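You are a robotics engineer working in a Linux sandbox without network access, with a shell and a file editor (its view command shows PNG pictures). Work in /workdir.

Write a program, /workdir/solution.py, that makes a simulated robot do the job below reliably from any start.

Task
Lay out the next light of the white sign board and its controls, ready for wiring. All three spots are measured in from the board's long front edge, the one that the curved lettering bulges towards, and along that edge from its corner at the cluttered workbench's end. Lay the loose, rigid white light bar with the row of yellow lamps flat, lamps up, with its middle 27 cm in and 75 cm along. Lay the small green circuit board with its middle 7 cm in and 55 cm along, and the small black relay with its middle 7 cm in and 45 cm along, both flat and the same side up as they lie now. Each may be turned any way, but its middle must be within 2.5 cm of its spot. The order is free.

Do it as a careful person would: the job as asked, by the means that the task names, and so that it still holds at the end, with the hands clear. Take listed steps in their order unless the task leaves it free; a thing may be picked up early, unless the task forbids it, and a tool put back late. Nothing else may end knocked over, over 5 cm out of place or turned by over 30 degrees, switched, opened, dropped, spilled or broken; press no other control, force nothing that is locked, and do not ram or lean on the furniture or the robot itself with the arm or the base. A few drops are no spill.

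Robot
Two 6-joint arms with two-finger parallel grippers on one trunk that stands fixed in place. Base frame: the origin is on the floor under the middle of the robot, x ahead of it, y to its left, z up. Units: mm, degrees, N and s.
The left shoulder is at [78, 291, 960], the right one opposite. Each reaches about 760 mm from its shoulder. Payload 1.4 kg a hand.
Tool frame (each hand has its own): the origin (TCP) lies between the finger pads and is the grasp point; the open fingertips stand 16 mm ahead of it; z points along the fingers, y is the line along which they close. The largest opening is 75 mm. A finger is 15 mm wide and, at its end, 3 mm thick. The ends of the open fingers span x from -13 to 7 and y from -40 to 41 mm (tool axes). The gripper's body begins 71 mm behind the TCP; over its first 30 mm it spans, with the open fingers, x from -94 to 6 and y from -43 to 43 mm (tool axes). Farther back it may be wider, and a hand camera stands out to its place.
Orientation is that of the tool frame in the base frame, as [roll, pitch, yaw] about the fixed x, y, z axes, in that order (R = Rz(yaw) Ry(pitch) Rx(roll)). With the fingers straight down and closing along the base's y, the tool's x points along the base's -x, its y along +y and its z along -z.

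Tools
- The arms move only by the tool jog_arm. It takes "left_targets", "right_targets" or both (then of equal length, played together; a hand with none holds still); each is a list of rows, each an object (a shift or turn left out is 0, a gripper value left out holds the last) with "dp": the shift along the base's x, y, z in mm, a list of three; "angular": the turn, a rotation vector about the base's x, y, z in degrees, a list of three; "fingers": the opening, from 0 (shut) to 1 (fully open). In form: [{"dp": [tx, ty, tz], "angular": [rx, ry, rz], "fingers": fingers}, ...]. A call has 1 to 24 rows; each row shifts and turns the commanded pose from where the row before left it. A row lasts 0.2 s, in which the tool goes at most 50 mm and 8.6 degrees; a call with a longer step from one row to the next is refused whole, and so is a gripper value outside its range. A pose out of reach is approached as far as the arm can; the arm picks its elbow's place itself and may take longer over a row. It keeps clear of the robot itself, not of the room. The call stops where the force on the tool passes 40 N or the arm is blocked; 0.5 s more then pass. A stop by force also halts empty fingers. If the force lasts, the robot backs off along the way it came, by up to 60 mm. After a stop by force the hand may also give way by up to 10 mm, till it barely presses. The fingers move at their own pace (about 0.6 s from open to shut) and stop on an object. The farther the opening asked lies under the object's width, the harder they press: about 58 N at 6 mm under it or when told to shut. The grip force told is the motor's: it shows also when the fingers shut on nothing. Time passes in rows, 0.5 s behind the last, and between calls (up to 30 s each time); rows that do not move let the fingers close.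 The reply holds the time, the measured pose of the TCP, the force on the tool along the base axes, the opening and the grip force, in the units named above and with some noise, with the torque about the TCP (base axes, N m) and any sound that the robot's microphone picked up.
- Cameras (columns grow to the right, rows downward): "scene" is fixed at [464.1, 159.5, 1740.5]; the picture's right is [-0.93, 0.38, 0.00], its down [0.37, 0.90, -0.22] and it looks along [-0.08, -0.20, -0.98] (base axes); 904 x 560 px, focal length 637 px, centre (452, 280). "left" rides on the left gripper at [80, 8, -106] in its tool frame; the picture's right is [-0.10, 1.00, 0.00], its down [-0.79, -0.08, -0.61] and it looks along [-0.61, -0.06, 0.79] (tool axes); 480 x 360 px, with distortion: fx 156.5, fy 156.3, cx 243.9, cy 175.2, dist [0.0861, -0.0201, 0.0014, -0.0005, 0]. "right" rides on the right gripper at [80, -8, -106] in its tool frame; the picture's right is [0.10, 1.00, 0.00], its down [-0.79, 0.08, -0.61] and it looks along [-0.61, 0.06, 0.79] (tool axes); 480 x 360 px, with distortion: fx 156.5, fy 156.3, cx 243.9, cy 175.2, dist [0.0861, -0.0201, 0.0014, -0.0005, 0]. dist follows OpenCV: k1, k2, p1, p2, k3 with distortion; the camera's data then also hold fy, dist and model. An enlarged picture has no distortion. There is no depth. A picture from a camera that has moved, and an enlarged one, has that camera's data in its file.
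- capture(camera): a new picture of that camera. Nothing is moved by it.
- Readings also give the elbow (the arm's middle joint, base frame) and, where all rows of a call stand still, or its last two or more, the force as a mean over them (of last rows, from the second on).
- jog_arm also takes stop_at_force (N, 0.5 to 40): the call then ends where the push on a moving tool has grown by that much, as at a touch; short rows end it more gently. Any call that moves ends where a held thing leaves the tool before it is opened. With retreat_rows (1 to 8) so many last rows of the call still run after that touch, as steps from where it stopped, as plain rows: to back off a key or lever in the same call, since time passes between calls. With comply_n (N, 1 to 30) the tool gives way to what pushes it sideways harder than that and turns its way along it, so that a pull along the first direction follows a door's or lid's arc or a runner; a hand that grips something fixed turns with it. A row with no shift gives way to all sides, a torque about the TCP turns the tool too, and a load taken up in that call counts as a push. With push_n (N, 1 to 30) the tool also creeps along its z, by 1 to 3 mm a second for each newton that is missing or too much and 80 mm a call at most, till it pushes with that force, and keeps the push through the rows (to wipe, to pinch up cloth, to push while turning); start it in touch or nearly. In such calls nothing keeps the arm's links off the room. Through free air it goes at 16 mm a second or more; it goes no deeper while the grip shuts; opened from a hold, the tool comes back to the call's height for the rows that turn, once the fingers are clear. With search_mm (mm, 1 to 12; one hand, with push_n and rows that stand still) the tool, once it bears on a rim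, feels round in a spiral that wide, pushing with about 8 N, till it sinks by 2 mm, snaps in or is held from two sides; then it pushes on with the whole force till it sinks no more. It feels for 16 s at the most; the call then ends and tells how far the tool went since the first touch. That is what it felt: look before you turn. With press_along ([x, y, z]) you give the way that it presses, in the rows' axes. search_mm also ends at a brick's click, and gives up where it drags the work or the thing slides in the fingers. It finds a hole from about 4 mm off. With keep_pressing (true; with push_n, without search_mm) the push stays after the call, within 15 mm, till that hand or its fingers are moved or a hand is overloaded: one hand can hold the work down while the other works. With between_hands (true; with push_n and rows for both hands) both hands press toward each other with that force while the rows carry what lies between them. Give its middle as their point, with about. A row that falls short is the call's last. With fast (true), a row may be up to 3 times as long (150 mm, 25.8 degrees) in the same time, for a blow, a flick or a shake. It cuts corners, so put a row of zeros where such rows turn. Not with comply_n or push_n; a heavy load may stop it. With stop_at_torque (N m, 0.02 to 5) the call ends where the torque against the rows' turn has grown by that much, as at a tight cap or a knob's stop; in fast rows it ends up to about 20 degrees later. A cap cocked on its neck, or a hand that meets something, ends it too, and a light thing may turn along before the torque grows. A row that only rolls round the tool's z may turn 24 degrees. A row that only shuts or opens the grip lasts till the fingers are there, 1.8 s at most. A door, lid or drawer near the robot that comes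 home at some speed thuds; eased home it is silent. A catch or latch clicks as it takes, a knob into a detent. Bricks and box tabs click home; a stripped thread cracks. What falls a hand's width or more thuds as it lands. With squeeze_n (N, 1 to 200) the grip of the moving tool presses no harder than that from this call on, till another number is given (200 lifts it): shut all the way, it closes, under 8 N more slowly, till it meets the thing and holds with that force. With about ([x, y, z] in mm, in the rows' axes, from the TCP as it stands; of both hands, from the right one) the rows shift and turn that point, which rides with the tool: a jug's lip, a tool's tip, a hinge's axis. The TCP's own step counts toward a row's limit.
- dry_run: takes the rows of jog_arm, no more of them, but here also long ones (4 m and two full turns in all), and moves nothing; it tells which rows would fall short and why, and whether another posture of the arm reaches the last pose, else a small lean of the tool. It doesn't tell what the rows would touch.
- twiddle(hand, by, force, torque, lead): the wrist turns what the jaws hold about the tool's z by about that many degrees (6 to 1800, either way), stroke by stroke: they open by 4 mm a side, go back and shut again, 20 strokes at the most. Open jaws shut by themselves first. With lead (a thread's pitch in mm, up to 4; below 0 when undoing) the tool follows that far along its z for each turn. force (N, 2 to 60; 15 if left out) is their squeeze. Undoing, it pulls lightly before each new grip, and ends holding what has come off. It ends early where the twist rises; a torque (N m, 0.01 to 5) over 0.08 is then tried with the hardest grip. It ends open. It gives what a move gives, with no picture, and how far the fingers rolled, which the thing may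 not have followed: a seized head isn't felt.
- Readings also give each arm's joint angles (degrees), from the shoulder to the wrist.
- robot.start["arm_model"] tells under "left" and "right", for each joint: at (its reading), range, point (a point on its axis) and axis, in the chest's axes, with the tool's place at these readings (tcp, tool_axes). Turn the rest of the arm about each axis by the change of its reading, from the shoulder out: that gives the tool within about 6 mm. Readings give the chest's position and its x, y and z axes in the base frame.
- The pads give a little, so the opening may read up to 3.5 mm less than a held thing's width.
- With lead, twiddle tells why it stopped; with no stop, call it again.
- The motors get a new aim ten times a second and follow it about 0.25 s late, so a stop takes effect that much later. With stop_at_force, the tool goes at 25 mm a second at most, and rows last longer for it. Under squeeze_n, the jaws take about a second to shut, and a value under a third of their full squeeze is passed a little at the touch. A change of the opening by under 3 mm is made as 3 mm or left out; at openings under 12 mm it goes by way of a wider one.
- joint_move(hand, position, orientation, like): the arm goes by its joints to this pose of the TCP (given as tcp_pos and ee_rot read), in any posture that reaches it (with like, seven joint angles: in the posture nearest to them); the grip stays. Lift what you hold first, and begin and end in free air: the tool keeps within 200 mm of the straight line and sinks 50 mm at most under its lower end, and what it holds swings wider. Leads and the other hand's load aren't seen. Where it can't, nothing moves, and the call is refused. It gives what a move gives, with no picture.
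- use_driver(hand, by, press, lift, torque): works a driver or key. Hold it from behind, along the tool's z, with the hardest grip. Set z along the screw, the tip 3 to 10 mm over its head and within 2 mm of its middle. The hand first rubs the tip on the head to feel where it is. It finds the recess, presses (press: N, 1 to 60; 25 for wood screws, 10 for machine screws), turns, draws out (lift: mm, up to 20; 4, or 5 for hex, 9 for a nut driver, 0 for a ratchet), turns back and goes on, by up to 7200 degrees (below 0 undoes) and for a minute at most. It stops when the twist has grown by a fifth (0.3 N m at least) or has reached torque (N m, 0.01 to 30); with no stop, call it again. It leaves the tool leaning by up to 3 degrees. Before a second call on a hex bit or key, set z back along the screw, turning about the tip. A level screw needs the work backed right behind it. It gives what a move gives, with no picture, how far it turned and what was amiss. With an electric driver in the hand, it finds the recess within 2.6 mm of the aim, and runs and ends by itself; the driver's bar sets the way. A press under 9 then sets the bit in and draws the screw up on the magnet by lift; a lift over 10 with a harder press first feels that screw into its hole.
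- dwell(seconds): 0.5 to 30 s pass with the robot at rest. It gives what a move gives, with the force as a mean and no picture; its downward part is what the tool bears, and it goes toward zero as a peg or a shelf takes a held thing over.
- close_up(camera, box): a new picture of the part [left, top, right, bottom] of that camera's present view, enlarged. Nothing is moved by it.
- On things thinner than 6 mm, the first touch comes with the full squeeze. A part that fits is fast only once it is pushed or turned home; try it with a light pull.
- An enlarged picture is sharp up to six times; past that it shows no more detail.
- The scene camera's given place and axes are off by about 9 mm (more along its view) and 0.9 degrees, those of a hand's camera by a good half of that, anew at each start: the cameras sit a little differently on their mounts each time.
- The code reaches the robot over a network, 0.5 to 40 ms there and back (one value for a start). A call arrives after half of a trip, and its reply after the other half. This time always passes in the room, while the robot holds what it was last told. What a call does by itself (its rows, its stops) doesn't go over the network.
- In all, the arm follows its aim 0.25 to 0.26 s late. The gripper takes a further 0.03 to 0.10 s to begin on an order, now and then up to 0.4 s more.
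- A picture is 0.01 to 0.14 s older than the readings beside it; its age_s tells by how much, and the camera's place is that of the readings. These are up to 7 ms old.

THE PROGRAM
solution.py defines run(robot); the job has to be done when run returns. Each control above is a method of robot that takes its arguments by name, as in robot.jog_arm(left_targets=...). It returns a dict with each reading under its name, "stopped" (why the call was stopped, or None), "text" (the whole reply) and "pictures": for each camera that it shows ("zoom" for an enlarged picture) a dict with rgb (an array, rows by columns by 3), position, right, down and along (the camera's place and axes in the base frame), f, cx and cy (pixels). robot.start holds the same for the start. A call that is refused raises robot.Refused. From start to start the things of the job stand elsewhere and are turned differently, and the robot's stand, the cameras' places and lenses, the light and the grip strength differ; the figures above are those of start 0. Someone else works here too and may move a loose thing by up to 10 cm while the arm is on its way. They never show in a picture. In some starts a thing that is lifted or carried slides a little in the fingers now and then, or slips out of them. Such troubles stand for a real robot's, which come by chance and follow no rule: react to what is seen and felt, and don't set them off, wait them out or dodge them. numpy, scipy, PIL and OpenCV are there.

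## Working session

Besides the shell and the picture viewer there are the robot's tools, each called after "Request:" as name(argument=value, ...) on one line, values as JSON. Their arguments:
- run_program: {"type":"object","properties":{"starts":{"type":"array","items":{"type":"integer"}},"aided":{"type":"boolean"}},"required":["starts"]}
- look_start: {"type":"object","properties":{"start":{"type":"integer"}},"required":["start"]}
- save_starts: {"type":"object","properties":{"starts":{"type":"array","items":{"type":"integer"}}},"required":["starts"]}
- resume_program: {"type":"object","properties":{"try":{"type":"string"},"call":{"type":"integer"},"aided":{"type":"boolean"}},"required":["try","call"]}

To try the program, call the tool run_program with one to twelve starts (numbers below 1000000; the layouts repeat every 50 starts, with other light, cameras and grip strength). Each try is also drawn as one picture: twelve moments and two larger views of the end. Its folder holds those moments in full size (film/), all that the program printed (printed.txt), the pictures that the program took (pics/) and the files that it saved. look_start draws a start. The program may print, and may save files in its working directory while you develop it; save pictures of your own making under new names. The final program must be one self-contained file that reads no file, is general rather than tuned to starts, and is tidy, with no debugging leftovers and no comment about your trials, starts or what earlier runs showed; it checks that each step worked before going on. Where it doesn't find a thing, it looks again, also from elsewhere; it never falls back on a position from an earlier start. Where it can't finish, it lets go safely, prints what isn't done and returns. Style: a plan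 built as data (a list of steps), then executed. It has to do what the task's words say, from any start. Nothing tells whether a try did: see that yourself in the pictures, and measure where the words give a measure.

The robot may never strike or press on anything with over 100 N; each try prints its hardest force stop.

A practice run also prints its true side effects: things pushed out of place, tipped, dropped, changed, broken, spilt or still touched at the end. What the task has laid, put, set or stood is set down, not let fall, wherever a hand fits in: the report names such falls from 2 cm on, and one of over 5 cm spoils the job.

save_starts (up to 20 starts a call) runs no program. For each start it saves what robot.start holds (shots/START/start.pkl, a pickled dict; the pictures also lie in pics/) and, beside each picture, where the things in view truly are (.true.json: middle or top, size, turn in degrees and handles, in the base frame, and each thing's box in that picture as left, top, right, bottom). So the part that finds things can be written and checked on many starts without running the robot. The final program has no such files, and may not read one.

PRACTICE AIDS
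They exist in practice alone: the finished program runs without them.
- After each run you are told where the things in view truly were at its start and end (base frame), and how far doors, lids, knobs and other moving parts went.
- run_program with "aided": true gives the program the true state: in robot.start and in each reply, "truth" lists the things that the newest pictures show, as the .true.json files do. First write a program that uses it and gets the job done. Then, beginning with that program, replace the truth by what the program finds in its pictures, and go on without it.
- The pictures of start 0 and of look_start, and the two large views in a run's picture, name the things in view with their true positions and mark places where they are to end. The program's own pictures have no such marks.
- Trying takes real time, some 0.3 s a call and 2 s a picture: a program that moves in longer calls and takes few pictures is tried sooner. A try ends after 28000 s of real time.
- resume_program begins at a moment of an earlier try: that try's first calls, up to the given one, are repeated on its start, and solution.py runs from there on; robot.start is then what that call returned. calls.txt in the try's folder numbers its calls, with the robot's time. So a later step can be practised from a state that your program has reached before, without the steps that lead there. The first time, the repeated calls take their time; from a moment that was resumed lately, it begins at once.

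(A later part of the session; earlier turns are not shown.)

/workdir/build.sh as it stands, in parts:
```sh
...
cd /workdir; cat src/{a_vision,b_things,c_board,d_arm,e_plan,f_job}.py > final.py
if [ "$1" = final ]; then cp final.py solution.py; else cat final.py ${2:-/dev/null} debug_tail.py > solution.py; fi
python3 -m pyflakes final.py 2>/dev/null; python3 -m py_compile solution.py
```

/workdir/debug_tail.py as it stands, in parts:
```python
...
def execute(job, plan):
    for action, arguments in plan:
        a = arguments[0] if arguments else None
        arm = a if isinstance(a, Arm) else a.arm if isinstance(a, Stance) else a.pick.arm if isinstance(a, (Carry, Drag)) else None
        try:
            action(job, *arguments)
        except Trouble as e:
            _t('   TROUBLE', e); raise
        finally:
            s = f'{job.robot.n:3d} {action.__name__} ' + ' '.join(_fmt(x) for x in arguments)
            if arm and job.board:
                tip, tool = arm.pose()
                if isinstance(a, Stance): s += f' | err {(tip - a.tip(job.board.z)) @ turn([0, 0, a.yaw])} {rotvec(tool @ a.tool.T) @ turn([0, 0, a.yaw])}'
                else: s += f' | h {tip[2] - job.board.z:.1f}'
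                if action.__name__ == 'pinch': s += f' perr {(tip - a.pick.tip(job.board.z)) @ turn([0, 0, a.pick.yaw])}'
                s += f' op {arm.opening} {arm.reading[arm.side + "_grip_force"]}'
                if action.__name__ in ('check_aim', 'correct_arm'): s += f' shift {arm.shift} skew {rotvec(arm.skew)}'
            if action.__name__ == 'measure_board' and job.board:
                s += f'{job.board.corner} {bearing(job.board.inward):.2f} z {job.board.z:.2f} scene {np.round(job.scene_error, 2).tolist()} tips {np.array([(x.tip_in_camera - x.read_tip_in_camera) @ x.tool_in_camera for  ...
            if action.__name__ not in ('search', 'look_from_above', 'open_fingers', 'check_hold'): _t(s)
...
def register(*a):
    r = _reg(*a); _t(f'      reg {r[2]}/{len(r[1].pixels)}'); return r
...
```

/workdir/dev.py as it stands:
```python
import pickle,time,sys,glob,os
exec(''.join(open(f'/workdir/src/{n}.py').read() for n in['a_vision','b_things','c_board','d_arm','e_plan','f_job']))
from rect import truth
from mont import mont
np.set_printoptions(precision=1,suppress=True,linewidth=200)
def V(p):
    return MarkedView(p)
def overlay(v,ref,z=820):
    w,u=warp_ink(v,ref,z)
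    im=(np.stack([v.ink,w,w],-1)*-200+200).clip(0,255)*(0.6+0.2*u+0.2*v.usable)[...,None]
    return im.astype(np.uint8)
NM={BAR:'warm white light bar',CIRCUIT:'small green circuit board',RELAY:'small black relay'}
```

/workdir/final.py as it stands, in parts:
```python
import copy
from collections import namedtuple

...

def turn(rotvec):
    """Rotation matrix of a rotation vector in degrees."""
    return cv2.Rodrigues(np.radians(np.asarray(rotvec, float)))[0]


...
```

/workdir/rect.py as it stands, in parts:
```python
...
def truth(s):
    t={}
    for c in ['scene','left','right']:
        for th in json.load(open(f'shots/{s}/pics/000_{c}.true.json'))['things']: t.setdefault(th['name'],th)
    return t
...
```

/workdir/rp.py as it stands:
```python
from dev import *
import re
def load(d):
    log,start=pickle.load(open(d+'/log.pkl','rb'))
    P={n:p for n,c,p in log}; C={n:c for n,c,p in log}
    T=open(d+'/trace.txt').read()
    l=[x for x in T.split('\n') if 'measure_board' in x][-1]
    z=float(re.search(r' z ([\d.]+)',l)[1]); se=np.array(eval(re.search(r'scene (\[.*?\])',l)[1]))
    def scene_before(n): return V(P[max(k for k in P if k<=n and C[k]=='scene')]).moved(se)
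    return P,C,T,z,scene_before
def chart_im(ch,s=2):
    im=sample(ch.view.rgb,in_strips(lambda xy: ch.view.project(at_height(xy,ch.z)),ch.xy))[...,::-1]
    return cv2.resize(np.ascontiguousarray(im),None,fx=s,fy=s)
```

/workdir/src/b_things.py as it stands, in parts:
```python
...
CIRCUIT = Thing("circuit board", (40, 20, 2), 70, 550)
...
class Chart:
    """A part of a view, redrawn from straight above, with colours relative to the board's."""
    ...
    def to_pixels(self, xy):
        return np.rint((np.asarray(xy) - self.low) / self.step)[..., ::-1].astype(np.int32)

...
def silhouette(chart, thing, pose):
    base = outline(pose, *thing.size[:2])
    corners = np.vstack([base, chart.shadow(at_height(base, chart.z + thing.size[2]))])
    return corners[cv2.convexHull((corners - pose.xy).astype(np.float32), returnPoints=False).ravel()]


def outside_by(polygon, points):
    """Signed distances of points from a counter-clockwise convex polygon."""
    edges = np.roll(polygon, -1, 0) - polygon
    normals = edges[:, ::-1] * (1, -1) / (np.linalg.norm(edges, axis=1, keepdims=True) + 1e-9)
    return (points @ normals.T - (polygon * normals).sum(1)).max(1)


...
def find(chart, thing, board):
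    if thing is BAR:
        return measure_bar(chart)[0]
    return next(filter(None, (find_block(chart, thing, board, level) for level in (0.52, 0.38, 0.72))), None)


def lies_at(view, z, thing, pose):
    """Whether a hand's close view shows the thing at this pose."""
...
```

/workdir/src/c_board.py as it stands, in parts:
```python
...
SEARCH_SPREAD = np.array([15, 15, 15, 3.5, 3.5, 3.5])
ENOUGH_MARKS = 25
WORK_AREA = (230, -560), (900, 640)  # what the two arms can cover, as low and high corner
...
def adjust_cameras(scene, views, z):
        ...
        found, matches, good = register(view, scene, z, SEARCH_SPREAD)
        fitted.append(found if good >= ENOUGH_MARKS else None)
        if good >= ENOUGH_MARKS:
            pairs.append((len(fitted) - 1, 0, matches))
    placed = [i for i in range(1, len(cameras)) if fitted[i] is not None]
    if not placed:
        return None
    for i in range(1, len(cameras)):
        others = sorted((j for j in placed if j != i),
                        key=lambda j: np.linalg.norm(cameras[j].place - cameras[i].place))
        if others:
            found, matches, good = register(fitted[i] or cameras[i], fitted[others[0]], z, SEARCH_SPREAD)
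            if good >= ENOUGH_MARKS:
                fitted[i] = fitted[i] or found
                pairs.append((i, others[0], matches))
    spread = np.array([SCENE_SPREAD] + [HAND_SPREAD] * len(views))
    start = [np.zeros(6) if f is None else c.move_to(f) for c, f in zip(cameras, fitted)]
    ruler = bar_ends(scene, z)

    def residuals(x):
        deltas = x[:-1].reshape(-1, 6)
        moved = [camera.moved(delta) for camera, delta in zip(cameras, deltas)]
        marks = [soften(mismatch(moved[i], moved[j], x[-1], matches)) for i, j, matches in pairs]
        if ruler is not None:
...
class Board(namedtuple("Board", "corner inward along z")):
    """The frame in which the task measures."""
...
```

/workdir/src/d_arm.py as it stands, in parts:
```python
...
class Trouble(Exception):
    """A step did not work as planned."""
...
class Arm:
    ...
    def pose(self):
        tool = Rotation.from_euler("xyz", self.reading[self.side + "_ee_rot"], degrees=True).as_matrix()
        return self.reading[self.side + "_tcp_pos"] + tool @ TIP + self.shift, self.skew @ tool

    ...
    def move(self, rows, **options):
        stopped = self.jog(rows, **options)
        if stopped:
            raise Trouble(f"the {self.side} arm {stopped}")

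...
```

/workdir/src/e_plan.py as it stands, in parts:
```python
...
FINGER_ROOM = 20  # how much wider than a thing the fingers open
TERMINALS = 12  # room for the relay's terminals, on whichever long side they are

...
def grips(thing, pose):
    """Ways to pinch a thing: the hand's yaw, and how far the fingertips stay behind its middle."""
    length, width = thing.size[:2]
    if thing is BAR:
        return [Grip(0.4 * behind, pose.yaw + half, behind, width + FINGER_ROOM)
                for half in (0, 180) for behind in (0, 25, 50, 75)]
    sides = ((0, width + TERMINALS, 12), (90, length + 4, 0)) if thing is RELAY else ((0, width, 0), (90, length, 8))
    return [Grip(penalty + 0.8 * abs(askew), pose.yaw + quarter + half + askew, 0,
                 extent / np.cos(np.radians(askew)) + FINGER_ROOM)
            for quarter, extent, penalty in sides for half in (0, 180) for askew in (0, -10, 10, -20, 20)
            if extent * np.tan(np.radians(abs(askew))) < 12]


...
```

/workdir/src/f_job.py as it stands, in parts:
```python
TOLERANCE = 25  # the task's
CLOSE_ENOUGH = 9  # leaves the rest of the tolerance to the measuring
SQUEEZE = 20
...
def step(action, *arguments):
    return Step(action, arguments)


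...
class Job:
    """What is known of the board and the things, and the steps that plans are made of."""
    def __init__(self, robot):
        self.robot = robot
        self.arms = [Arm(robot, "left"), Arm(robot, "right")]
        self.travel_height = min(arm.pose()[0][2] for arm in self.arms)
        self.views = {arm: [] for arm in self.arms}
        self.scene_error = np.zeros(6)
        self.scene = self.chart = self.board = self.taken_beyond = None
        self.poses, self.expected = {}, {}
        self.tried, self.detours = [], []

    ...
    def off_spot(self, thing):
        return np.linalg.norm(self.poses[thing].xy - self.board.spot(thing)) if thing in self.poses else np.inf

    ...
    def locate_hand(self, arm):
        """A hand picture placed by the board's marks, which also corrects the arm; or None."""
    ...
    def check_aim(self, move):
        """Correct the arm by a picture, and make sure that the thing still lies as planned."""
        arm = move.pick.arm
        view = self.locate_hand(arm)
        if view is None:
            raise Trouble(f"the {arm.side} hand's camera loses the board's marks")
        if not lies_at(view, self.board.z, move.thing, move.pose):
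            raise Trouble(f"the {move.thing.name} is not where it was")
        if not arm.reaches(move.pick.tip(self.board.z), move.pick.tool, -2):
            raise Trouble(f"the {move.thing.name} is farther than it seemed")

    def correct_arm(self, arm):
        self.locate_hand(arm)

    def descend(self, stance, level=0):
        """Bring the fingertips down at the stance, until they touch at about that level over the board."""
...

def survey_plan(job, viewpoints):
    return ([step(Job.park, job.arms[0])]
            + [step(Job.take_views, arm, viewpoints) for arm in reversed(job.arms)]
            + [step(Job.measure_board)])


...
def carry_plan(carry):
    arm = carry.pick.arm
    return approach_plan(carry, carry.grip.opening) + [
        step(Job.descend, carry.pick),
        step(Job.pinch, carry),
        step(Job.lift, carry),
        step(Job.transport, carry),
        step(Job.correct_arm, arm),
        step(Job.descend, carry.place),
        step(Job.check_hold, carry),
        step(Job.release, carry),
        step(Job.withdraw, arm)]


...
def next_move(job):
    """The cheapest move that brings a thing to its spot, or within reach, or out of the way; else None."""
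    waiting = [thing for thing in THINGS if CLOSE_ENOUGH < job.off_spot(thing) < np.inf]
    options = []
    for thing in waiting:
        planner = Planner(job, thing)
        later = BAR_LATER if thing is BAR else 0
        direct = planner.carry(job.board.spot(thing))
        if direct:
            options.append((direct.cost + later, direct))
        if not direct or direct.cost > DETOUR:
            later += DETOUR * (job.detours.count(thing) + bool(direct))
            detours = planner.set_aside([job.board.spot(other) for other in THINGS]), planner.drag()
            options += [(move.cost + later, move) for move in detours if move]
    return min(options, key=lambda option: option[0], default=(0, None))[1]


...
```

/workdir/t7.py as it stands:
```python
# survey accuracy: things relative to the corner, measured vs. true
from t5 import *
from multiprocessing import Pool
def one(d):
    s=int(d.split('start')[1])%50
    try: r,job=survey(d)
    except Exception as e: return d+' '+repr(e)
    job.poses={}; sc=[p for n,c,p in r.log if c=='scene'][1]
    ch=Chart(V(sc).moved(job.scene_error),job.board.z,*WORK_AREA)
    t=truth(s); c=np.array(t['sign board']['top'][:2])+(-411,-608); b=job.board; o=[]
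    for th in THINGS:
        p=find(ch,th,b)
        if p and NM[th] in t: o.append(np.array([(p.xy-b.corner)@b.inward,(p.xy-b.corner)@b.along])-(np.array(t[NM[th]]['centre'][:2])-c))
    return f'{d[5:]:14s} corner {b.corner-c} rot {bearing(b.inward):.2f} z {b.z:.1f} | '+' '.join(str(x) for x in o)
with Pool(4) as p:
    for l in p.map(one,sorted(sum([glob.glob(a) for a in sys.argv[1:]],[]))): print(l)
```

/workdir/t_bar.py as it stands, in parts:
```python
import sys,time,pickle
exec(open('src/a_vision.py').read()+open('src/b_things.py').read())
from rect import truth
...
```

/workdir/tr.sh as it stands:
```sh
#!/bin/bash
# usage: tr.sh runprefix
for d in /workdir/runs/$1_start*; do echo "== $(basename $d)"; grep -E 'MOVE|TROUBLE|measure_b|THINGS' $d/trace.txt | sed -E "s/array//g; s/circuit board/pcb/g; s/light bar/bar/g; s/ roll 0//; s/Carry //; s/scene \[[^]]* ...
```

```bash
cd /workdir; ./tr.sh 012 120; grep -h -E ' (descend|pinch|pull|release) ' runs/012_*/trace.txt | sed -E 's/@\[[^]]*\]//; s/circuit board/pcb/; s/light bar/bar/; s/\] \[.*//; s/ op.*//; s/ +/ /g' | cut -c1-80 | paste - - | cut -c1-140
```

```text
== 012_start17
 24 measure_board [ 322.2 -667.5] -0.35 z 817.52  tips [-1.4  0.5 -1.2 -0.7 -5.2 -1.1]
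MOVE pcb cost 46 left@[605.2  35.2] yaw -42 lean 34 -> [ 395.6 -118. ] 39  2.5s
MOVE relay cost 52 left@[647.6 -21.2] yaw -32 lean 49 -> [ 394.9 -218. ] 33  1.4s
MOVE bar cost 45 left@[380.2 227.6] yaw -90 lean 31 -> [596.8  80.8] 113  1.0s
== 012_start18
 24 measure_board [ 326.6 -671.9] -0.25 z 819.03  tips [ -7.7  -3.3  11.5  -1.    4.3 -10.5]
MOVE relay cost 36 right@[ 633.1 -160.2] yaw -5 lean 31 -> [ 398.6 -222.2] 103  1.8s
MOVE Drag pcb cost 51 right@[671.6  12.4] yaw 27 lean 50 roll -90 -> [585.3 -31.7] 93  1.5s
MOVE pcb cost 53 right@[603.  -24.6] yaw 0 lean 37 -> [ 399.  -122.2] 118  1.7s
MOVE bar cost 52 left@[395.7 200. ] yaw -90 lean 37 -> [599.9  76.9] 113  1.2s
== 012_start2
 24 measure_board [ 380.6 -663.8] 0.04 z 818.04  tips [ 1.7  0.5  2.7 -3.  -1.6 -3.4]
MOVE Drag pcb cost 51 right@[663.6 -19.8] yaw 25 lean 50 roll 90 -> [595.2 -51.5] 81  1.5s
MOVE pcb cost 56 right@[607.2 -41.1] yaw -8 lean 43 -> [ 450.3 -113.8] 115  1.5s
MOVE Drag relay cost 62 right@[ 769.5 -164.3] yaw 11 lean 62 roll -90 -> [ 641.8 -188.7] 151  1.0s
MOVE relay cost 57 right@[ 655.6 -191.4] yaw 55 lean 49 -> [ 450.3 -213.8] 102  1.2s
MOVE bar cost 84 left@[536.4  94.6] yaw -90 lean 43 -> [650.1  86.3] 130  0.9s
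== 012_start52
 25 measure_board [ 385.  -657.1] 0.50 z 819.47  tips [ 4.3 -1.5 -5.1 -3.7  2.6  3.2]
MOVE Drag pcb cost 53 right@[662.6 -13.1] yaw 25 lean 50 roll 90 -> [592.6 -46.4] 81  1.5s
MOVE pcb cost 53 right@[598.6 -38.4] yaw -6 lean 40 -> [ 450.2 -106.5] 116  1.6s
   TROUBLE the right arm stopped in row 6 (right hand): the held thing left the tool; the commanded pose is now the meas
MOVE pcb cost 33 right@[526.3 -67.6] yaw 12 lean 19 -> [ 450.2 -106.5] 116  1.8s
MOVE Drag relay cost 62 right@[ 769.6 -156.9] yaw 11 lean 62 roll 90 -> [ 642.1 -182.6] 150  1.1s
MOVE relay cost 62 right@[ 651.  -174.7] yaw 44 lean 43 -> [ 451.1 -206.5] -57  1.3s
MOVE bar cost 87 left@[534.8 100.6] yaw -89 lean 43 -> [648.5  95.2] 131  1.0s
== 012_start57
 24 measure_board [ 374.7 -608.9] -0.30 z 820.69  tips [-6.2 -3.5  0.8  6.1  3.9 -3. ]
MOVE Drag pcb cost 57 right@[697.7 -14.9] yaw 24 lean 56 roll 90 -> [598.4 -59.2] 71  1.4s
MOVE pcb cost 45 right@[596.8 -55.9] yaw 67 lean 43 -> [447.6 -59.2] 32  1.6s
MOVE relay cost 59 right@[ 608.  -137.7] yaw 28 lean 31 -> [ 447.1 -159.2] 20  1.1s
MOVE bar cost 81 left@[490.1 313.4] yaw 90 lean 43 -> [648.7 139.7] -45  0.8s
== 012_start7
 24 measure_board [ 382.8 -607.6] 0.35 z 819.20  tips [ 7.1 -2.  -4.3 -4.   0.1  3.1]
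MOVE relay cost 53 right@[ 610.8 -134.7] yaw 30 lean 31 -> [ 450.  -157.2] 20  1.3s
MOVE Drag pcb cost 57 right@[699.  -10.4] yaw 24 lean 56 roll 90 -> [597.4 -56.5] 72  0.9s
MOVE pcb cost 42 right@[603.1 -51.2] yaw 65 lean 40 -> [449.4 -57.2] 32  1.1s
MOVE bar cost 72 left@[487.9 290.2] yaw 90 lean 43 -> [648.2 144. ] -60  0.7s
 39 descend left yaw -42 lean 34 roll 0 | err [0.5 1.1 1.8	 40 pinch pcb | h 2.1 perr [3.9 0. 2.1]
 56 descend left yaw -51 lean 34 roll 0 | err [ 3.4 -0.2 1.5	 57 release pcb | h 2.0
 79 descend left yaw -32 lean 49 roll 0 | err [ 3.4 -0.3 0.6	 80 pinch relay | h 0.7 perr [ 4.2 -1. 0.7]
 98 descend left yaw -57 lean 49 roll 0 | err [ 3.8 -0.3 2.5	 99 release relay | h 2.1
118 descend left yaw -90 lean 31 roll 0 | err [ 0.4 -0.5 1.2	119 pinch bar | h 1.0 perr [ 0.9 -1.4 1. ]
133 descend left yaw -67 lean 31 roll 0 | err [0.4 0.3 2.2	134 release bar | h 3.1
 39 descend right yaw -5 lean 31 roll 0 | err [0.3 0.1 1.8	 40 pinch relay | h 2.1 perr [4.9 0.7 2.1]
 53 descend right yaw 13 lean 31 roll 0 | err [ 1.4 -0.2 2.4	 54 release relay | h 2.9
 73 descend right yaw 27 lean 50 roll -90 5 | err [4.9 0.5 6.1	 75 pull pcb | h 35.4
 94 descend right yaw 0 lean 37 roll 0 | err [0.6 0.6 2.3	 95 pinch pcb | h 2.8 perr [3.6 1.7 2.8]
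108 descend right yaw 28 lean 37 roll 0 | err [4.1 0.3 1.6	109 release pcb | h 1.8
127 descend left yaw -90 lean 37 roll 0 | err [-0.3 -0.1 1.3	128 pinch bar | h 1.2 perr [0.8 1.7 1.2]
145 descend left yaw -67 lean 37 roll 0 | err [1.5 0.9 1.5	146 release bar | h 1.8
 41 descend right yaw 25 lean 50 roll 90 5 | err [ 2.1 -0.2 5.7	 43 pull pcb | h 33.8
 63 descend right yaw -8 lean 43 roll 0 | err [1.8 0.8 0.5	 64 pinch pcb | h 0.2 perr [4. 0.4 0.2]
 77 descend right yaw 25 lean 43 roll 0 | err [4.1 0.1 1.8	 78 release pcb | h 1.9
106 descend right yaw 11 lean 62 roll -90 9 | err [ 1.5 0. 16. 	108 pull relay | h 49.9
129 descend right yaw 55 lean 49 roll 0 | err [0.9 0.7 0.5	130 pinch relay | h 0.5 perr [ 3.4 -2.8 0.5]
144 descend right yaw 12 lean 49 roll 0 | err [ 3.2 0.1 -3. 	145 release relay | h -2.8
166 descend left yaw -90 lean 43 roll 0 | err [0.8 0.4 0.6	167 pinch bar | h 0.8 perr [ 0.8 -5.6 0.8]
180 descend left yaw -50 lean 43 roll 0 | err [5.3 2.4 2.9	181 release bar | h 3.6
 43 descend right yaw 25 lean 50 roll 90 5 | err [ 3.6 -0.1 5.6	 45 pull pcb | h 35.9
 71 descend right yaw -6 lean 40 roll 0 | err [1.3 0.1 0.3	 72 pinch pcb | h 0.5 perr [2.9 1. 0.5]
103 descend right yaw 12 lean 19 roll 0 | err [0.6 0.2 1.2	104 pinch pcb | h 1.1 perr [ 1.9 -0.1 1.1]
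117 descend right yaw 26 lean 19 roll 0 | err [ 2.8 -0.4 0.7	118 release pcb | h 1.1
141 descend right yaw 11 lean 62 roll 90 9 | err [ 2.4 0.1 10.3	143 pull relay | h 44.1
166 descend right yaw 44 lean 43 roll 0 | err [ 1.4 -0.5 0.7	167 pinch relay | h 0.7 perr [ 2.1 -0.4 0.7]
181 descend right yaw 13 lean 43 roll 0 | err [ 5. -0.2 -1.7	182 release relay | h -1.2
201 descend left yaw -89 lean 43 roll 0 | err [1. 0.2 0.8	202 pinch bar | h 1.2 perr [ 0.6 -6.5 1.2]
216 descend left yaw -49 lean 43 roll 0 | err [2.4 1.2 1.4	217 release bar | h 2.2
 48 descend right yaw 24 lean 56 roll 90 5 | err [2.9 0. 6. 	 50 pull pcb | h 38.8
 72 descend right yaw 67 lean 43 roll 0 | err [0.5 0.2 0.3	 73 pinch pcb | h 0.7 perr [ 3.4 -2.5 0.7]
 87 descend right yaw 32 lean 43 roll 0 | err [ 2.9 -0.1 0.8	 88 release pcb | h 0.8
107 descend right yaw 28 lean 31 roll 0 | err [-1.3 0.6 0.8	108 pinch relay | h 0.9 perr [4.1 1.4 0.9]
122 descend right yaw 20 lean 31 roll 0 | err [4. 0.2 2.8	123 release relay | h 3.2
146 descend left yaw 90 lean 43 roll 0 | err [ 0.8 -1.5 1.1	147 pinch bar | h 1.1 perr [1. 4. 1.1]
162 descend left yaw -45 lean 43 roll 0 | err [4.1 1.5 0.6	163 release bar | h 0.3
 41 descend right yaw 30 lean 31 roll 0 | err [ 0.6 -0.1 0.8	 42 pinch relay | h 0.8 perr [ 2.7 -1. 0.8]
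 55 descend right yaw 20 lean 31 roll 0 | err [ 3.3 -0.9 -0.1	 56 release relay | h 0.7
 80 descend right yaw 24 lean 56 roll 90 5 | err [ 2.1 -0.1 6.6	 82 pull pcb | h 39.1
107 descend right yaw 65 lean 40 roll 0 | err [ 0.7 -0.1 0.8	108 pinch pcb | h 1.1 perr [ 4.1 -2.1 1.1]
123 descend right yaw 32 lean 40 roll 0 | err [ 3.7 0.2 -0.1	124 release pcb | h -0.1
144 descend left yaw 90 lean 43 roll 0 | err [ 0.5 -1.2 0.9	145 pinch bar | h 0.7 perr [1.4 0.6 0.7]
163 descend left yaw -60 lean 43 roll 0 | err [1.8 1.1 2.1	164 release bar | h 2.6
```

```bash
cd /workdir && python3 - <<'E'
def sub(f,a,b):
    s=open('src/'+f).read(); assert s.count(a)==1,(f,a,s.count(a)); open('src/'+f,'w').write(s.replace(a,b))
sub('e_plan.py','pose.yaw + quarter + half + askew, 0,','pose.yaw + quarter + half + askew, SKID,')
sub('e_plan.py','TERMINALS = 12','SKID = 3  # how far leaning fingertips slide forwards on the board\nTERMINALS = 12')
sub('c_board.py','''        others = sorted((j for j in placed if j != i),
                        key=lambda j: np.linalg.norm(cameras[j].place - cameras[i].place))
        if others:
            found, matches, good = register(fitted[i] or cameras[i], fitted[others[0]], z, SEARCH_SPREAD)
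            if good >= ENOUGH_MARKS:
                fitted[i] = fitted[i] or found
                pairs.append((i, others[0], matches))
''','''        others = sorted((j for j in placed if j != i),
                        key=lambda j: np.linalg.norm(cameras[j].place - cameras[i].place))
        for j in others[:2]:
            found, matches, good = register(fitted[i] or cameras[i], fitted[j], z, SEARCH_SPREAD)
            if good >= ENOUGH_MARKS:
                fitted[i] = fitted[i] or found
                pairs.append((i, j, matches))
''')
E
time OMP_NUM_THREADS=1 python3 t7.py 'runs/008_start*' 'runs/005_start*' 'runs/007_start9' 'runs/007_start13'
```

```text
005_start0     corner [-5.5 -5.5] rot -0.43 z 817.9 | [1.  3.4] [1.3 3.1] [1.4 2.8]
005_start14    corner [ 2.4 -8.6] rot 0.03 z 817.2 | [1.4 5.2] [1.2 5.3] [1.7 5.4]
005_start4     corner [-17.1  -6.7] rot -0.46 z 821.8 | [1.8 4.5] [1.7 4.6] [1.6 4.2]
007_start13    corner [-8.7 -5.6] rot -0.66 z 822.2 | [1.5 6.5] [1.7 5.5] [1.5 5.3]
007_start9     corner [-5.2 -7.6] rot 0.07 z 818.8 | [1.8 6. ] [1.3 6.5] [1.3 6.1]
008_start10    corner [ 0.5 -2. ] rot -0.14 z 817.9 | [0.2 0.5] [0.8 0.4] [ 0.6 -0.6]
008_start14    corner [  1.5 -12.3] rot -0.14 z 816.3 | [1.9 8.4] [1.7 8.1] [1.5 8.6]
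008_start15    corner [ -8.2 -13. ] rot -0.54 z 816.0 | [1.1 2.8] [0.8 2.4] [1.1 2. ]
008_start16    corner [-6.4 -2.6] rot -0.23 z 819.7 | [1.7 4.8] [1.6 4.1] [1.4 3.9]
008_start17    corner [-6.6 -7.9] rot -0.32 z 817.6 | [1.2 5.2] [1.7 4.2] [1.6 4.3]
008_start18    corner [ -2.  -14.1] rot -0.23 z 818.8 | [1.3 3.2] [1.2 2.9] [1.4 2.6]
008_start19    corner [ 1.9 -5.1] rot -0.01 z 817.9 | [1.8 4.2] [1.8 4.3] [1.7 4.5]
008_start52    corner [5.  1.2] rot 0.48 z 819.5 | [0.6 3.1] [0.8 2.5] [0.9 2.2]
008_start54    corner [-4.7 -4.1] rot -0.38 z 814.1 | [1.9 4.3] [1.8 4.5] [1.6 4.2]
008_start57    corner [-4.1 -2. ] rot -0.29 z 820.5 | [1.  2.2] [1.  1.7] [1.6 1.1]
real	1m50.137s
user	3m36.538s
sys	0m1.550s
```

```bash
cd /workdir && cat t4.py; grep -B3 'not where' runs/008_start18/trace.txt | cut -c1-150; python3 - <<'E'
from rect import truth
import numpy as np
for s in range(20):
    t=truth(s); b=np.array(t['sign board']['top'][:2])
    g=lambda n:(np.array(t[n]['centre'][:2])-b+(740,0)) if n in t else np.full(2,np.nan)
    r,p,l=g('small black relay'),g('small green circuit board'),g('warm white light bar')
    print(s,b,r,p,l,np.linalg.norm(r-p).round())
E
```

```text
# replay of all check_aim calls: true pose must pass, displaced poses should fail
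from rp import *
rng=np.random.default_rng(0)
res=[]
for d in sorted(glob.glob(sys.argv[1])):
    if not os.path.exists(d+'/log.pkl'): continue
    P,C,T,z,sb=load(d); cache={}
    for n,name in re.findall(r'^ *(\d+) check_aim (relay|circuit board|light bar) \|',T,re.M):
        n=int(n); thing=[t for t in THINGS if t.name==name][0]; k=max(k for k in P if k<=n and C[k]=='scene')
        if k not in cache:
            sc=sb(n); ch=Chart(sc,z,*WORK_AREA); cache={k:(sc,find(ch,thing))}
        sc,pose=cache[k]
        if pose is None: print(d,n,'none'); continue
        v,m,g=register(V(P[n]),sc,z,SEARCH_SPREAD)
        ok=lies_at(v,z,thing,pose)
        row=[np.mean([lies_at(v,z,thing,Pose(pose.xy+r*heading(a+rng.uniform(0,90)),pose.yaw)) for a in (0,90,180,270)]) for r in (3,7,12,20)]
        res.append((THINGS.index(thing),ok,*row))
        if not ok: print('FAIL',d,n,name)
res=np.array(res,float)
for i in range(3): print(THINGS[i].name,(res[:,0]==i).sum(),np.round(res[res[:,0]==i,1:].mean(0),2).tolist())
      . 107 left 1 [ 2.9 -0.5  6.9] [644.5, 53.9, 867.6] [179.6, 46.0, 118.5] 40.0 [7.2, -1.6, -2.6]
107 hover left@[651.9  43.7] yaw -65 lean 49 roll 0 40 | err [-4.  -2.9 39.7] [ 0.2 -0.1 -0. ] op 40.0 0.1
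      reg 56/65
   TROUBLE the circuit board is not where it was
--
      . 140 left 2 [ 17.  -13.8 -52.9] [633.2, 68.0, 866.2] [-179.8, 42.9, 119.0] 40.0 [-6.5, 3.1, -0.4]
140 hover left@[640.9  58.3] yaw -64 lean 46 roll 0 40 | err [-3.8 -3.8 38.5] [-0.3 -0.2 -0.1] op 40.0 0.1
      reg 79/86
   TROUBLE the circuit board is not where it was
0 [740.   0.] [493.  -6.] [590. -11.] [387. 179.] 97.0
1 [ 790. -100.] [476. -55.] [619. 147.] [389. 201.] 247.0
2 [790. -50.] [ 717. -114.] [611.  31.] [484. 146.] 180.0
3 [740.   0.] [473. -50.] [535.  11.] [494. 208.] 87.0
4 [740. -50.] [696.  -8.] [515. 153.] [423. 284.] 242.0
5 [740. -50.] [ 644. -129.] [548. -97.] [378. 345.] 101.0
6 [740. -50.] [619.  46.] [601. 143.] [362. 112.] 99.0
7 [790.   0.] [ 559. -137.] [648. -13.] [438. 315.] 153.0
8 [690. -50.] [ 715. -138.] [660.  84.] [477. 206.] 229.0
9 [740.   0.] [503. -99.] [619. 146.] [355.  94.] 271.0
10 [690. -50.] [669.   0.] [492.  17.] [489. 196.] 178.0
11 [690. -50.] [710. -20.] [496. -62.] [389. 256.] 218.0
12 [690. -50.] [522. -12.] [599.  30.] [434. 204.] 88.0
13 [740. -50.] [525. -10.] [577.  70.] [411. 108.] 95.0
14 [740.   0.] [585.  32.] [527. -13.] [367. 340.] 73.0
15 [ 740. -100.] [492. -67.] [575. 173.] [416. 268.] 254.0
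16 [740. -50.] [597. -29.] [469.  82.] [371. 244.] 169.0
17 [740. -50.] [649.  34.] [606.  91.] [380. 282.] 71.0
18 [740. -50.] [632. -98.] [670.  75.] [393. 262.] 177.0
19 [740.   0.] [632. -29.] [577. -17.] [483. 294.] 56.0
```

```bash
cd /workdir && sed -i 's/find(ch,thing)/find(ch,thing,Board(np.array([300,0]),np.array([1,0]),np.array([0,1]),z))/' t4.py && cat > t14.py <<'E'
from rp import *
P,C,T,z,sb=load('runs/008_start18'); ims=[]
B=Board(np.array([300,0]),np.array([1,0]),np.array([0,1]),z)
for n in (108,141):
    sc=sb(n); pose=find(Chart(sc,z,*WORK_AREA),CIRCUIT,B); v=register(V(P[n]),sc,z,SEARCH_SPREAD)[0]
    ch=Chart(v,z,pose.xy-70,pose.xy+70,0.7); im=chart_im(ch,2)
    cv2.polylines(im,[ch.to_pixels(silhouette(ch,CIRCUIT,pose))*2],True,(0,0,255))
    gap=outside_by(silhouette(ch,CIRCUIT,pose),ch.xy.reshape(-1,2)); i,a=ch.light.ravel()[gap<-3],ch.light.ravel()[(gap>4)&(gap<8)]
    lv=.3*np.median(i)+.7*np.median(a); print(np.median(i),np.median(a),(i<lv).mean(),(a<(np.median(i)+lv)/2).mean())
    ims.append(np.hstack([im[:360],v.rgb[...,::-1]]))
cv2.imwrite('my/a.png',np.vstack(ims))
E
python3 t14.py
```

```text
0.91367584 1.0283475 0.7717391304347826 0.07956104252400549
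0.82431495 1.0210721 0.811304347826087 0.05955678670360111
```

View /workdir/my/a.png

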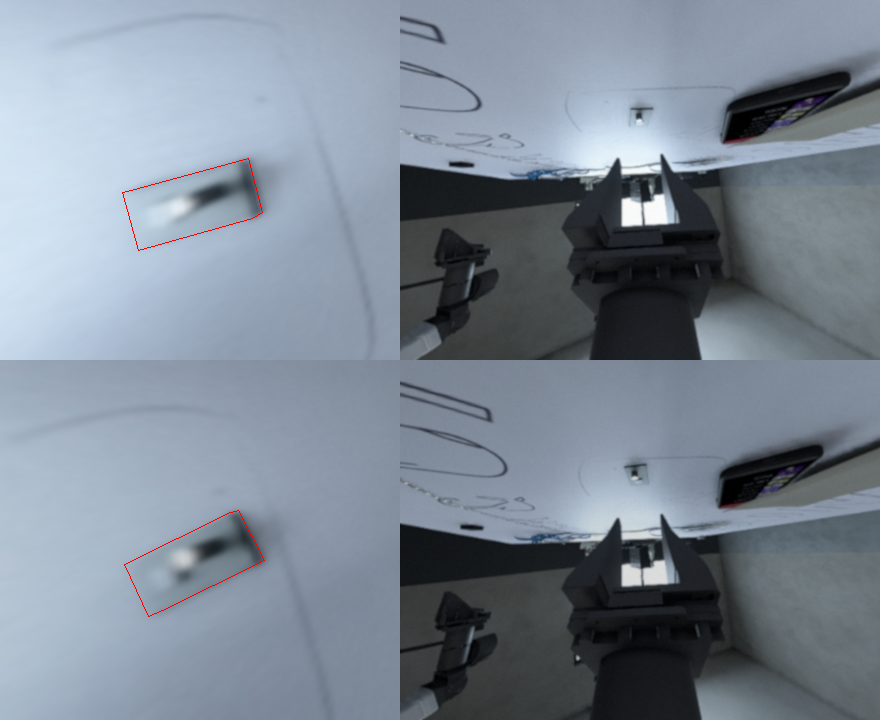

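```bash
cd /workdir && python3 - <<'E'
def sub(f,a,b):
    s=open('src/'+f).read(); assert s.count(a)==1,(f,a,s.count(a)); open('src/'+f,'w').write(s.replace(a,b))
def head(f,t):
    s=open('src/'+f).read().lstrip('\n'); open('src/'+f,'w').write(f'\n\n# ---- {t} ----\n\n'+s)
sub('f_job.py','''        """Correct the arm by a picture, and make sure that the thing still lies as planned."""
        arm = move.pick.arm
        view = self.locate_hand(arm)
        if view is None:
            raise Trouble(f"the {arm.side} hand's camera loses the board's marks")
        if not lies_at(view, self.board.z, move.thing, move.pose):
            raise Trouble(f"the {move.thing.name} is not where it was")
''','''        """Correct the arm by a picture, and make sure that the thing still lies as planned.

        Glare can hide it from the hand, so a doubted place that was seen again from above is trusted.
        """
        arm = move.pick.arm
        view = self.locate_hand(arm)
        confirmed = any(np.linalg.norm(move.pose.xy - xy) < 3 for xy in self.doubted)
        if not confirmed and not (view and lies_at(view, self.board.z, move.thing, move.pose)):
            self.doubted.append(move.pose.xy)
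            raise Trouble(f"the {arm.side} hand does not see the {move.thing.name} where it was")
''')
sub('f_job.py','self.tried, self.detours = [], []','self.tried, self.detours, self.doubted = [], [], []')
sub('f_job.py','CLOSE_ENOUGH = 9  # leaves the rest of the tolerance to the measuring','CLOSE_ENOUGH = 8  # leaves the rest of the tolerance to the measuring; eased a little with each move')
sub('f_job.py','if CLOSE_ENOUGH < job.off_spot(thing) < np.inf]','if CLOSE_ENOUGH + len(job.tried) / 2 < job.off_spot(thing) < np.inf]')
sub('f_job.py','''    def correct_arm(self, arm):
        self.locate_hand(arm)

''','')
sub('f_job.py','step(Job.correct_arm, arm)','step(Job.locate_hand, arm)')
sub('f_job.py','def survey_plan(job, viewpoints):','# ---- Plans ----\n\n\ndef survey_plan(job, viewpoints):')
sub('a_vision.py','import copy\n','''"""Lay out the light bar, the circuit board and the relay on the sign board.

The pen marks on the board tie the scene camera and the hand cameras into one frame, in which
the front edge, its corner and the things are measured. Each thing is then pinched and set down
on its spot, or first drawn within reach, and everything is measured again after every move.
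Lengths are in mm, angles in degrees.
"""
import copy
''')
sub('a_vision.py','def turn(rotvec):\n    """Rotation matrix of a rotation vector in degrees."""\n    return cv2.Rodrigues(np.radians(np.asarray(rotvec, float)))[0]','# ---- Cameras, and placing them by the marks on the board ----\n\n\ndef turn(vector):\n    """Rotation matrix of a rotation vector."""\n    return cv2.Rodrigues(np.radians(np.asarray(vector, float)))[0]')
head('b_things.py','Finding the things'); head('c_board.py','Measuring the board'); head('d_arm.py','The arms'); head('e_plan.py','Choosing moves'); head('f_job.py','Steps')
s=open('debug_tail.py').read().replace("'correct_arm'","'locate_hand'"); open('debug_tail.py','w').write(s)
E
./build.sh && awk 'length>120{print FILENAME": "FNR": "length}' final.py
```

```text
final.py: 850: 121
```

Request:
run_program(starts=[20,21,22,23,24,25,26,27])

```text
start 20: the program ran to its end; ended at 190 s after 135 calls; force stops 0; side effects: none; picture: runs/013_start20/film.png
truly, at the start (base frame, mm): small green circuit board middle [498.0, 9.0, 824.0], turned -114.0 degrees; sign board top [690.0, 0.0, 820.0], turned -90.0 degrees; small black relay middle [563.0, 15.0, 824.0], turned -32.0 degrees; warm white light bar middle [460.0, 196.0, 824.0], turned -90.0 degrees; curled blue liner scrap middle [455.0, -319.0, 834.0], its own corners [[488.0, -392.0, 837.0], [485.0, -289.0, 829.0], [489.0, -287.0, 827.0], [488.0, -387.0, 837.0]], 66% lying open; self-adhesive light strip middle [584.0, -290.0, 829.0], its own corners [[552.0, -295.0, 821.0], [931.0, -155.0, 823.0], [931.0, -155.0, 829.0], [551.0, -299.0, 821.0]], 98% lying open; blue backing liner middle [585.0, -290.0, 829.0], its own corners [[512.0, -279.0, 826.0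], [930.0, -154.0, 823.0], [930.0, -154.0, 829.0], [511.0, -283.0, 822.0]], 99% lying open; black smartphone middle [743.0, 127.0, 825.0], turned -134.0 degrees
truly, at the end (base frame, mm): small green circuit board middle [348.0, -59.0, 824.0], turned -140.0 degrees; small black relay middle [348.0, -159.0, 824.0], turned -58.0 degrees; warm white light bar middle [548.0, 138.0, 823.0], turned -63.0 degrees; curled blue liner scrap middle [455.0, -319.0, 834.0], its own corners [[488.0, -392.0, 837.0], [485.0, -289.0, 829.0], [489.0, -287.0, 827.0], [488.0, -387.0, 837.0]], 66% lying open; self-adhesive light strip middle [584.0, -290.0, 829.0], its own corners [[552.0, -295.0, 821.0], [931.0, -155.0, 823.0], [931.0, -155.0, 829.0], [551.0, -299.0, 821.0]], 98% lying open; blue backing liner middle [585.0, -290.0, 829.0], its own corners [[512.0, -279.0, 826.0], [930.0, -154.0, 823.0], [930.0, -154.0, 829.0], [511.0, -283.0, 822.0]], 99% lying open
truly, parts that move: black smartphone side button slides from 0 (shut) to 1 (open) mm: -0 at the start, -0 to -0 on the way, -0 at the end
Done: the relay lies 1 mm from its spot.
Done: the circuit board lies 1 mm from its spot.
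Done: the light bar lies 3 mm from its spot.

start 21: the program ran to its end; ended at 179 s after 125 calls; force stops 0; side effects: none; picture: runs/013_start21/film.png
truly, at the start (base frame, mm): small green circuit board middle [588.0, -45.0, 824.0], turned -160.0 degrees; sign board top [740.0, -50.0, 820.0], turned -90.0 degrees; small black relay middle [527.0, -126.0, 824.0], turned 146.0 degrees; warm white light bar middle [499.0, 105.0, 824.0], turned -90.0 degrees; curled blue liner scrap middle [505.0, -369.0, 834.0], its own corners [[538.0, -442.0, 837.0], [535.0, -339.0, 829.0], [539.0, -337.0, 827.0], [538.0, -437.0, 837.0]], 66% lying open; self-adhesive light strip middle [633.0, -340.0, 829.0], its own corners [[602.0, -345.0, 821.0], [981.0, -205.0, 823.0], [981.0, -205.0, 829.0], [600.0, -350.0, 821.0]], 98% lying open; blue backing liner middle [635.0, -340.0, 829.0], its own corners [[562.0, -329.0, 826.0], [980.0, -204.0, 823.0], [980.0, -204.0, 829.0], [561.0, -333.0, 822.0]], 99% lying open
truly, at the end (base frame, mm): small green circuit board middle [397.0, -112.0, 824.0], turned -150.0 degrees; sign board top [740.0, -50.0, 820.0], turned -90.0 degrees; small black relay middle [398.0, -212.0, 824.0], turned -166.0 degrees; warm white light bar middle [599.0, 89.0, 823.0], turned -67.0 degrees; curled blue liner scrap middle [505.0, -369.0, 834.0], its own corners [[538.0, -442.0, 837.0], [535.0, -339.0, 829.0], [539.0, -337.0, 827.0], [538.0, -437.0, 837.0]], 66% lying open; self-adhesive light strip middle [633.0, -340.0, 829.0], its own corners [[602.0, -345.0, 821.0], [981.0, -205.0, 823.0], [981.0, -205.0, 829.0], [600.0, -350.0, 821.0]], 98% lying open; blue backing liner middle [635.0, -340.0, 829.0], its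 own corners [[562.0, -329.0, 826.0], [980.0, -204.0, 823.0], [980.0, -204.0, 829.0], [561.0, -333.0, 822.0]], 99% lying open
truly, parts that move: black smartphone side button slides from 0 (shut) to 1 (open) mm: -0 at the start, -0 to -0 on the way, -0 at the end
Done: the relay lies 2 mm from its spot.
Done: the circuit board lies 2 mm from its spot.
Done: the light bar lies 2 mm from its spot.

start 22: the program ran to its end; ended at 229 s after 158 calls; force stops 0; side effects: none; picture: runs/013_start22/film.png
truly, at the start (base frame, mm): small green circuit board middle [625.0, 14.0, 824.0], turned -93.0 degrees; sign board top [740.0, -100.0, 820.0], turned -90.0 degrees; small black relay middle [568.0, -122.0, 824.0], turned 66.0 degrees; warm white light bar middle [480.0, 19.0, 824.0], turned -90.0 degrees; curled blue liner scrap middle [505.0, -419.0, 834.0], its own corners [[538.0, -492.0, 837.0], [535.0, -389.0, 829.0], [539.0, -387.0, 827.0], [538.0, -487.0, 837.0]], 66% lying open; self-adhesive light strip middle [633.0, -390.0, 829.0], its own corners [[602.0, -395.0, 821.0], [981.0, -255.0, 823.0], [981.0, -255.0, 829.0], [600.0, -400.0, 821.0]], 98% lying open; blue backing liner middle [635.0, -390.0, 829.0], its own corners [[562.0, -379.0, 826.0], [980.0, -254.0, 823.0], [980.0, -254.0, 829.0], [561.0, -383.0, 822.0]], 99% lying open
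truly, at the end (base frame, mm): small green circuit board middle [399.0, -162.0, 824.0], turned -144.0 degrees; sign board top [740.0, -100.0, 820.0], turned -90.0 degrees; small black relay middle [397.0, -252.0, 824.0], turned 7.0 degrees; warm white light bar middle [599.0, 40.0, 823.0], turned -119.0 degrees; curled blue liner scrap middle [505.0, -419.0, 834.0], its own corners [[538.0, -492.0, 837.0], [535.0, -389.0, 829.0], [539.0, -387.0, 827.0], [538.0, -487.0, 837.0]], 66% lying open; self-adhesive light strip middle [633.0, -390.0, 829.0], its own corners [[602.0, -395.0, 821.0], [981.0, -255.0, 823.0], [981.0, -255.0, 829.0], [600.0, -400.0, 821.0]], 98% lying open; blue backing liner middle [635.0, -390.0, 829.0], its own corners [[562.0, -379.0, 826.0], [980.0, -254.0, 823.0], [980.0, -254.0, 829.0], [561.0, -383.0, 822.0]], 99% lying open
truly, parts that move: black smartphone side button slides from 0 (shut) to 1 (open) mm: -0 at the start, -0 to -0 on the way, -0 at the end
Breaking off: the left arm stopped in row 1 (left hand): the held thing left the tool; the commanded pose is now the measured one
Done: the relay lies 8 mm from its spot.
Done: the circuit board lies 3 mm from its spot.
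Done: the light bar lies 1 mm from its spot.

start 23: the program ran to its end; ended at 218 s after 152 calls; force stops 0; side effects: none; picture: runs/013_start23/film.png
truly, at the start (base frame, mm): small green circuit board middle [378.0, -78.0, 824.0], turned 39.0 degrees; sign board top [690.0, -100.0, 820.0], turned -90.0 degrees; small black relay middle [545.0, -170.0, 824.0], turned -96.0 degrees; warm white light bar middle [475.0, 123.0, 824.0], turned -90.0 degrees; curled blue liner scrap middle [455.0, -419.0, 834.0], its own corners [[488.0, -492.0, 837.0], [485.0, -389.0, 829.0], [489.0, -387.0, 827.0], [488.0, -487.0, 837.0]], 66% lying open; self-adhesive light strip middle [583.0, -390.0, 829.0], its own corners [[552.0, -395.0, 821.0], [931.0, -255.0, 823.0], [931.0, -255.0, 829.0], [550.0, -400.0, 821.0]], 98% lying open; blue backing liner middle [585.0, -390.0, 829.0], its own corners [[512.0, -379.0, 826.0], [930.0, -254.0, 823.0], [930.0, -254.0, 829.0], [511.0, -383.0, 822.0]], 99% lying open
truly, at the end (base frame, mm): small green circuit board middle [347.0, -161.0, 824.0], turned 27.0 degrees; sign board top [690.0, -100.0, 820.0], turned -90.0 degrees; small black relay middle [345.0, -262.0, 824.0], turned -172.0 degrees; warm white light bar middle [549.0, 39.0, 823.0], turned -73.0 degrees; curled blue liner scrap middle [455.0, -419.0, 834.0], its own corners [[488.0, -492.0, 837.0], [485.0, -389.0, 829.0], [489.0, -387.0, 827.0], [488.0, -487.0, 837.0]], 66% lying open; self-adhesive light strip middle [583.0, -390.0, 829.0], its own corners [[552.0, -395.0, 821.0], [931.0, -255.0, 823.0], [931.0, -255.0, 829.0], [550.0, -400.0, 821.0]], 98% lying open; blue backing liner middle [585.0, -390.0, 829.0], its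 own corners [[512.0, -379.0, 826.0], [930.0, -254.0, 823.0], [930.0, -254.0, 829.0], [511.0, -383.0, 822.0]], 99% lying open
truly, parts that move: black smartphone side button slides from 0 (shut) to 1 (open) mm: -0 at the start, -0 to -0 on the way, -0 at the end
Breaking off: the right arm stopped in row 6 (right hand): the held thing left the tool; the commanded pose is now the measured one
Done: the relay lies 2 mm from its spot.
Done: the circuit board lies 0 mm from its spot.
Done: the light bar lies 1 mm from its spot.

start 24: the program ran to its end; ended at 192 s after 138 calls; force stops 0; side effects: none; picture: runs/013_start24/film.png
truly, at the start (base frame, mm): small green circuit board middle [595.0, 67.0, 824.0], turned -32.0 degrees; sign board top [740.0, 0.0, 820.0], turned -90.0 degrees; small black relay middle [574.0, -135.0, 824.0], turned 180.0 degrees; warm white light bar middle [373.0, 179.0, 823.0], turned -90.0 degrees; curled blue liner scrap middle [505.0, -319.0, 834.0], its own corners [[538.0, -392.0, 837.0], [535.0, -289.0, 829.0], [539.0, -287.0, 827.0], [538.0, -387.0, 837.0]], 66% lying open
truly, at the end (base frame, mm): small green circuit board middle [399.0, -62.0, 824.0], turned -46.0 degrees; sign board top [740.0, 0.0, 820.0], turned -90.0 degrees; small black relay middle [397.0, -159.0, 824.0], turned -157.0 degrees; warm white light bar middle [598.0, 142.0, 823.0], turned -61.0 degrees; curled blue liner scrap middle [505.0, -319.0, 834.0], its own corners [[538.0, -392.0, 837.0], [535.0, -289.0, 829.0], [539.0, -287.0, 827.0], [538.0, -387.0, 837.0]], 66% lying open
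truly, parts that move: black smartphone side button slides from 0 (shut) to 1 (open) mm: -0 at the start, -0 to -0 on the way, -0 at the end
Done: the relay lies 2 mm from its spot.
Done: the circuit board lies 3 mm from its spot.
Done: the light bar lies 2 mm from its spot.

start 25: the program ran to its end; ended at 184 s after 130 calls; force stops 0; side effects: none; picture: runs/013_start25/film.png
truly, at the start (base frame, mm): small green circuit board middle [462.0, 132.0, 824.0], turned -100.0 degrees; sign board top [690.0, 0.0, 820.0], turned -90.0 degrees; small black relay middle [565.0, -76.0, 824.0], turned -142.0 degrees; warm white light bar middle [380.0, 170.0, 823.0], turned -90.0 degrees; curled blue liner scrap middle [455.0, -319.0, 834.0], its own corners [[488.0, -392.0, 837.0], [485.0, -289.0, 829.0], [489.0, -287.0, 827.0], [488.0, -387.0, 837.0]], 66% lying open; self-adhesive light strip middle [583.0, -290.0, 829.0], its own corners [[552.0, -295.0, 821.0], [931.0, -155.0, 823.0], [931.0, -155.0, 829.0], [550.0, -300.0, 821.0]], 98% lying open; blue backing liner middle [585.0, -290.0, 829.0], its own corners [[512.0, -279.0, 826.0], [930.0, -154.0, 823.0], [930.0, -154.0, 829.0], [511.0, -283.0, 822.0]], 99% lying open
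truly, at the end (base frame, mm): small green circuit board middle [347.0, -62.0, 824.0], turned -52.0 degrees; sign board top [690.0, 0.0, 820.0], turned -90.0 degrees; small black relay middle [345.0, -162.0, 824.0], turned -151.0 degrees; warm white light bar middle [549.0, 141.0, 823.0], turned -64.0 degrees; curled blue liner scrap middle [455.0, -319.0, 834.0], its own corners [[488.0, -392.0, 837.0], [485.0, -289.0, 829.0], [489.0, -287.0, 827.0], [488.0, -387.0, 837.0]], 66% lying open; self-adhesive light strip middle [583.0, -290.0, 829.0], its own corners [[552.0, -295.0, 821.0], [931.0, -155.0, 823.0], [931.0, -155.0, 829.0], [550.0, -300.0, 821.0]], 98% lying open; blue backing liner middle [585.0, -290.0, 829.0], its own corners [[512.0, -279.0, 826.0], [930.0, -154.0, 823.0], [930.0, -154.0, 829.0], [511.0, -283.0, 822.0]], 99% lying open
Done: the relay lies 2 mm from its spot.
Done: the circuit board lies 1 mm from its spot.
Done: the light bar lies 3 mm from its spot.

start 26: the program ran to its end; ended at 396 s after 269 calls; force stops 0; side effects: none; picture: runs/013_start26/film.png
truly, at the start (base frame, mm): small green circuit board middle [694.0, 57.0, 824.0], turned -156.0 degrees; sign board top [790.0, -50.0, 820.0], turned -90.0 degrees; small black relay middle [689.0, -17.0, 824.0], turned -173.0 degrees; warm white light bar middle [409.0, 217.0, 823.0], turned -90.0 degrees
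truly, at the end (base frame, mm): small green circuit board middle [450.0, -109.0, 824.0], turned -154.0 degrees; sign board top [790.0, -50.0, 820.0], turned -90.0 degrees; small black relay middle [449.0, -210.0, 824.0], turned -167.0 degrees; warm white light bar middle [649.0, 87.0, 823.0], turned -65.0 degrees; curled blue liner scrap middle [555.0, -369.0, 834.0], its own corners [[588.0, -442.0, 837.0], [585.0, -339.0, 829.0], [589.0, -337.0, 827.0], [588.0, -437.0, 837.0]], 66% lying open
truly, parts that move: black smartphone side button slides from 0 (shut) to 1 (open) mm: -0 at the start, -0 to -0 on the way, -0 at the end
Breaking off: the circuit board is not in the fingers
While clearing the board: the left arm stopped in row 1 (left hand): the held thing left the tool; the commanded pose is now the measured one
Breaking off: the left arm stopped in row 6 (left hand): the held thing left the tool; the commanded pose is now the measured one
Breaking off: the left hand does not see the light bar where it was
Done: the relay lies 2 mm from its spot.
Done: the circuit board lies 3 mm from its spot.
Done: the light bar lies 3 mm from its spot.

start 27: the program ran to its end; ended at 187 s after 134 calls; force stops 0; side effects: none; picture: runs/013_start27/film.png
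truly, at the start (base frame, mm): small green circuit board middle [615.0, 0.0, 824.0], turned -153.0 degrees; sign board top [740.0, 0.0, 820.0], turned -90.0 degrees; small black relay middle [552.0, -110.0, 824.0], turned -23.0 degrees; warm white light bar middle [358.0, 134.0, 823.0], turned -90.0 degrees; curled blue liner scrap middle [505.0, -319.0, 834.0], its own corners [[538.0, -392.0, 837.0], [535.0, -289.0, 829.0], [539.0, -287.0, 827.0], [538.0, -387.0, 837.0]], 66% lying open
truly, at the end (base frame, mm): small green circuit board middle [401.0, -59.0, 824.0], turned -144.0 degrees; sign board top [740.0, 0.0, 820.0], turned -90.0 degrees; small black relay middle [400.0, -159.0, 824.0], turned 23.0 degrees; warm white light bar middle [596.0, 141.0, 823.0], turned -62.0 degrees; curled blue liner scrap middle [505.0, -319.0, 834.0], its own corners [[538.0, -392.0, 837.0], [535.0, -289.0, 829.0], [539.0, -287.0, 827.0], [538.0, -387.0, 837.0]], 66% lying open
truly, parts that move: black smartphone side button slides from 0 (shut) to 1 (open) mm: -0 at the start, -0 to -0 on the way, -0 at the end
Done: the relay lies 3 mm from its spot.
Done: the circuit board lies 4 mm from its spot.
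Done: the light bar lies 2 mm from its spot.
```

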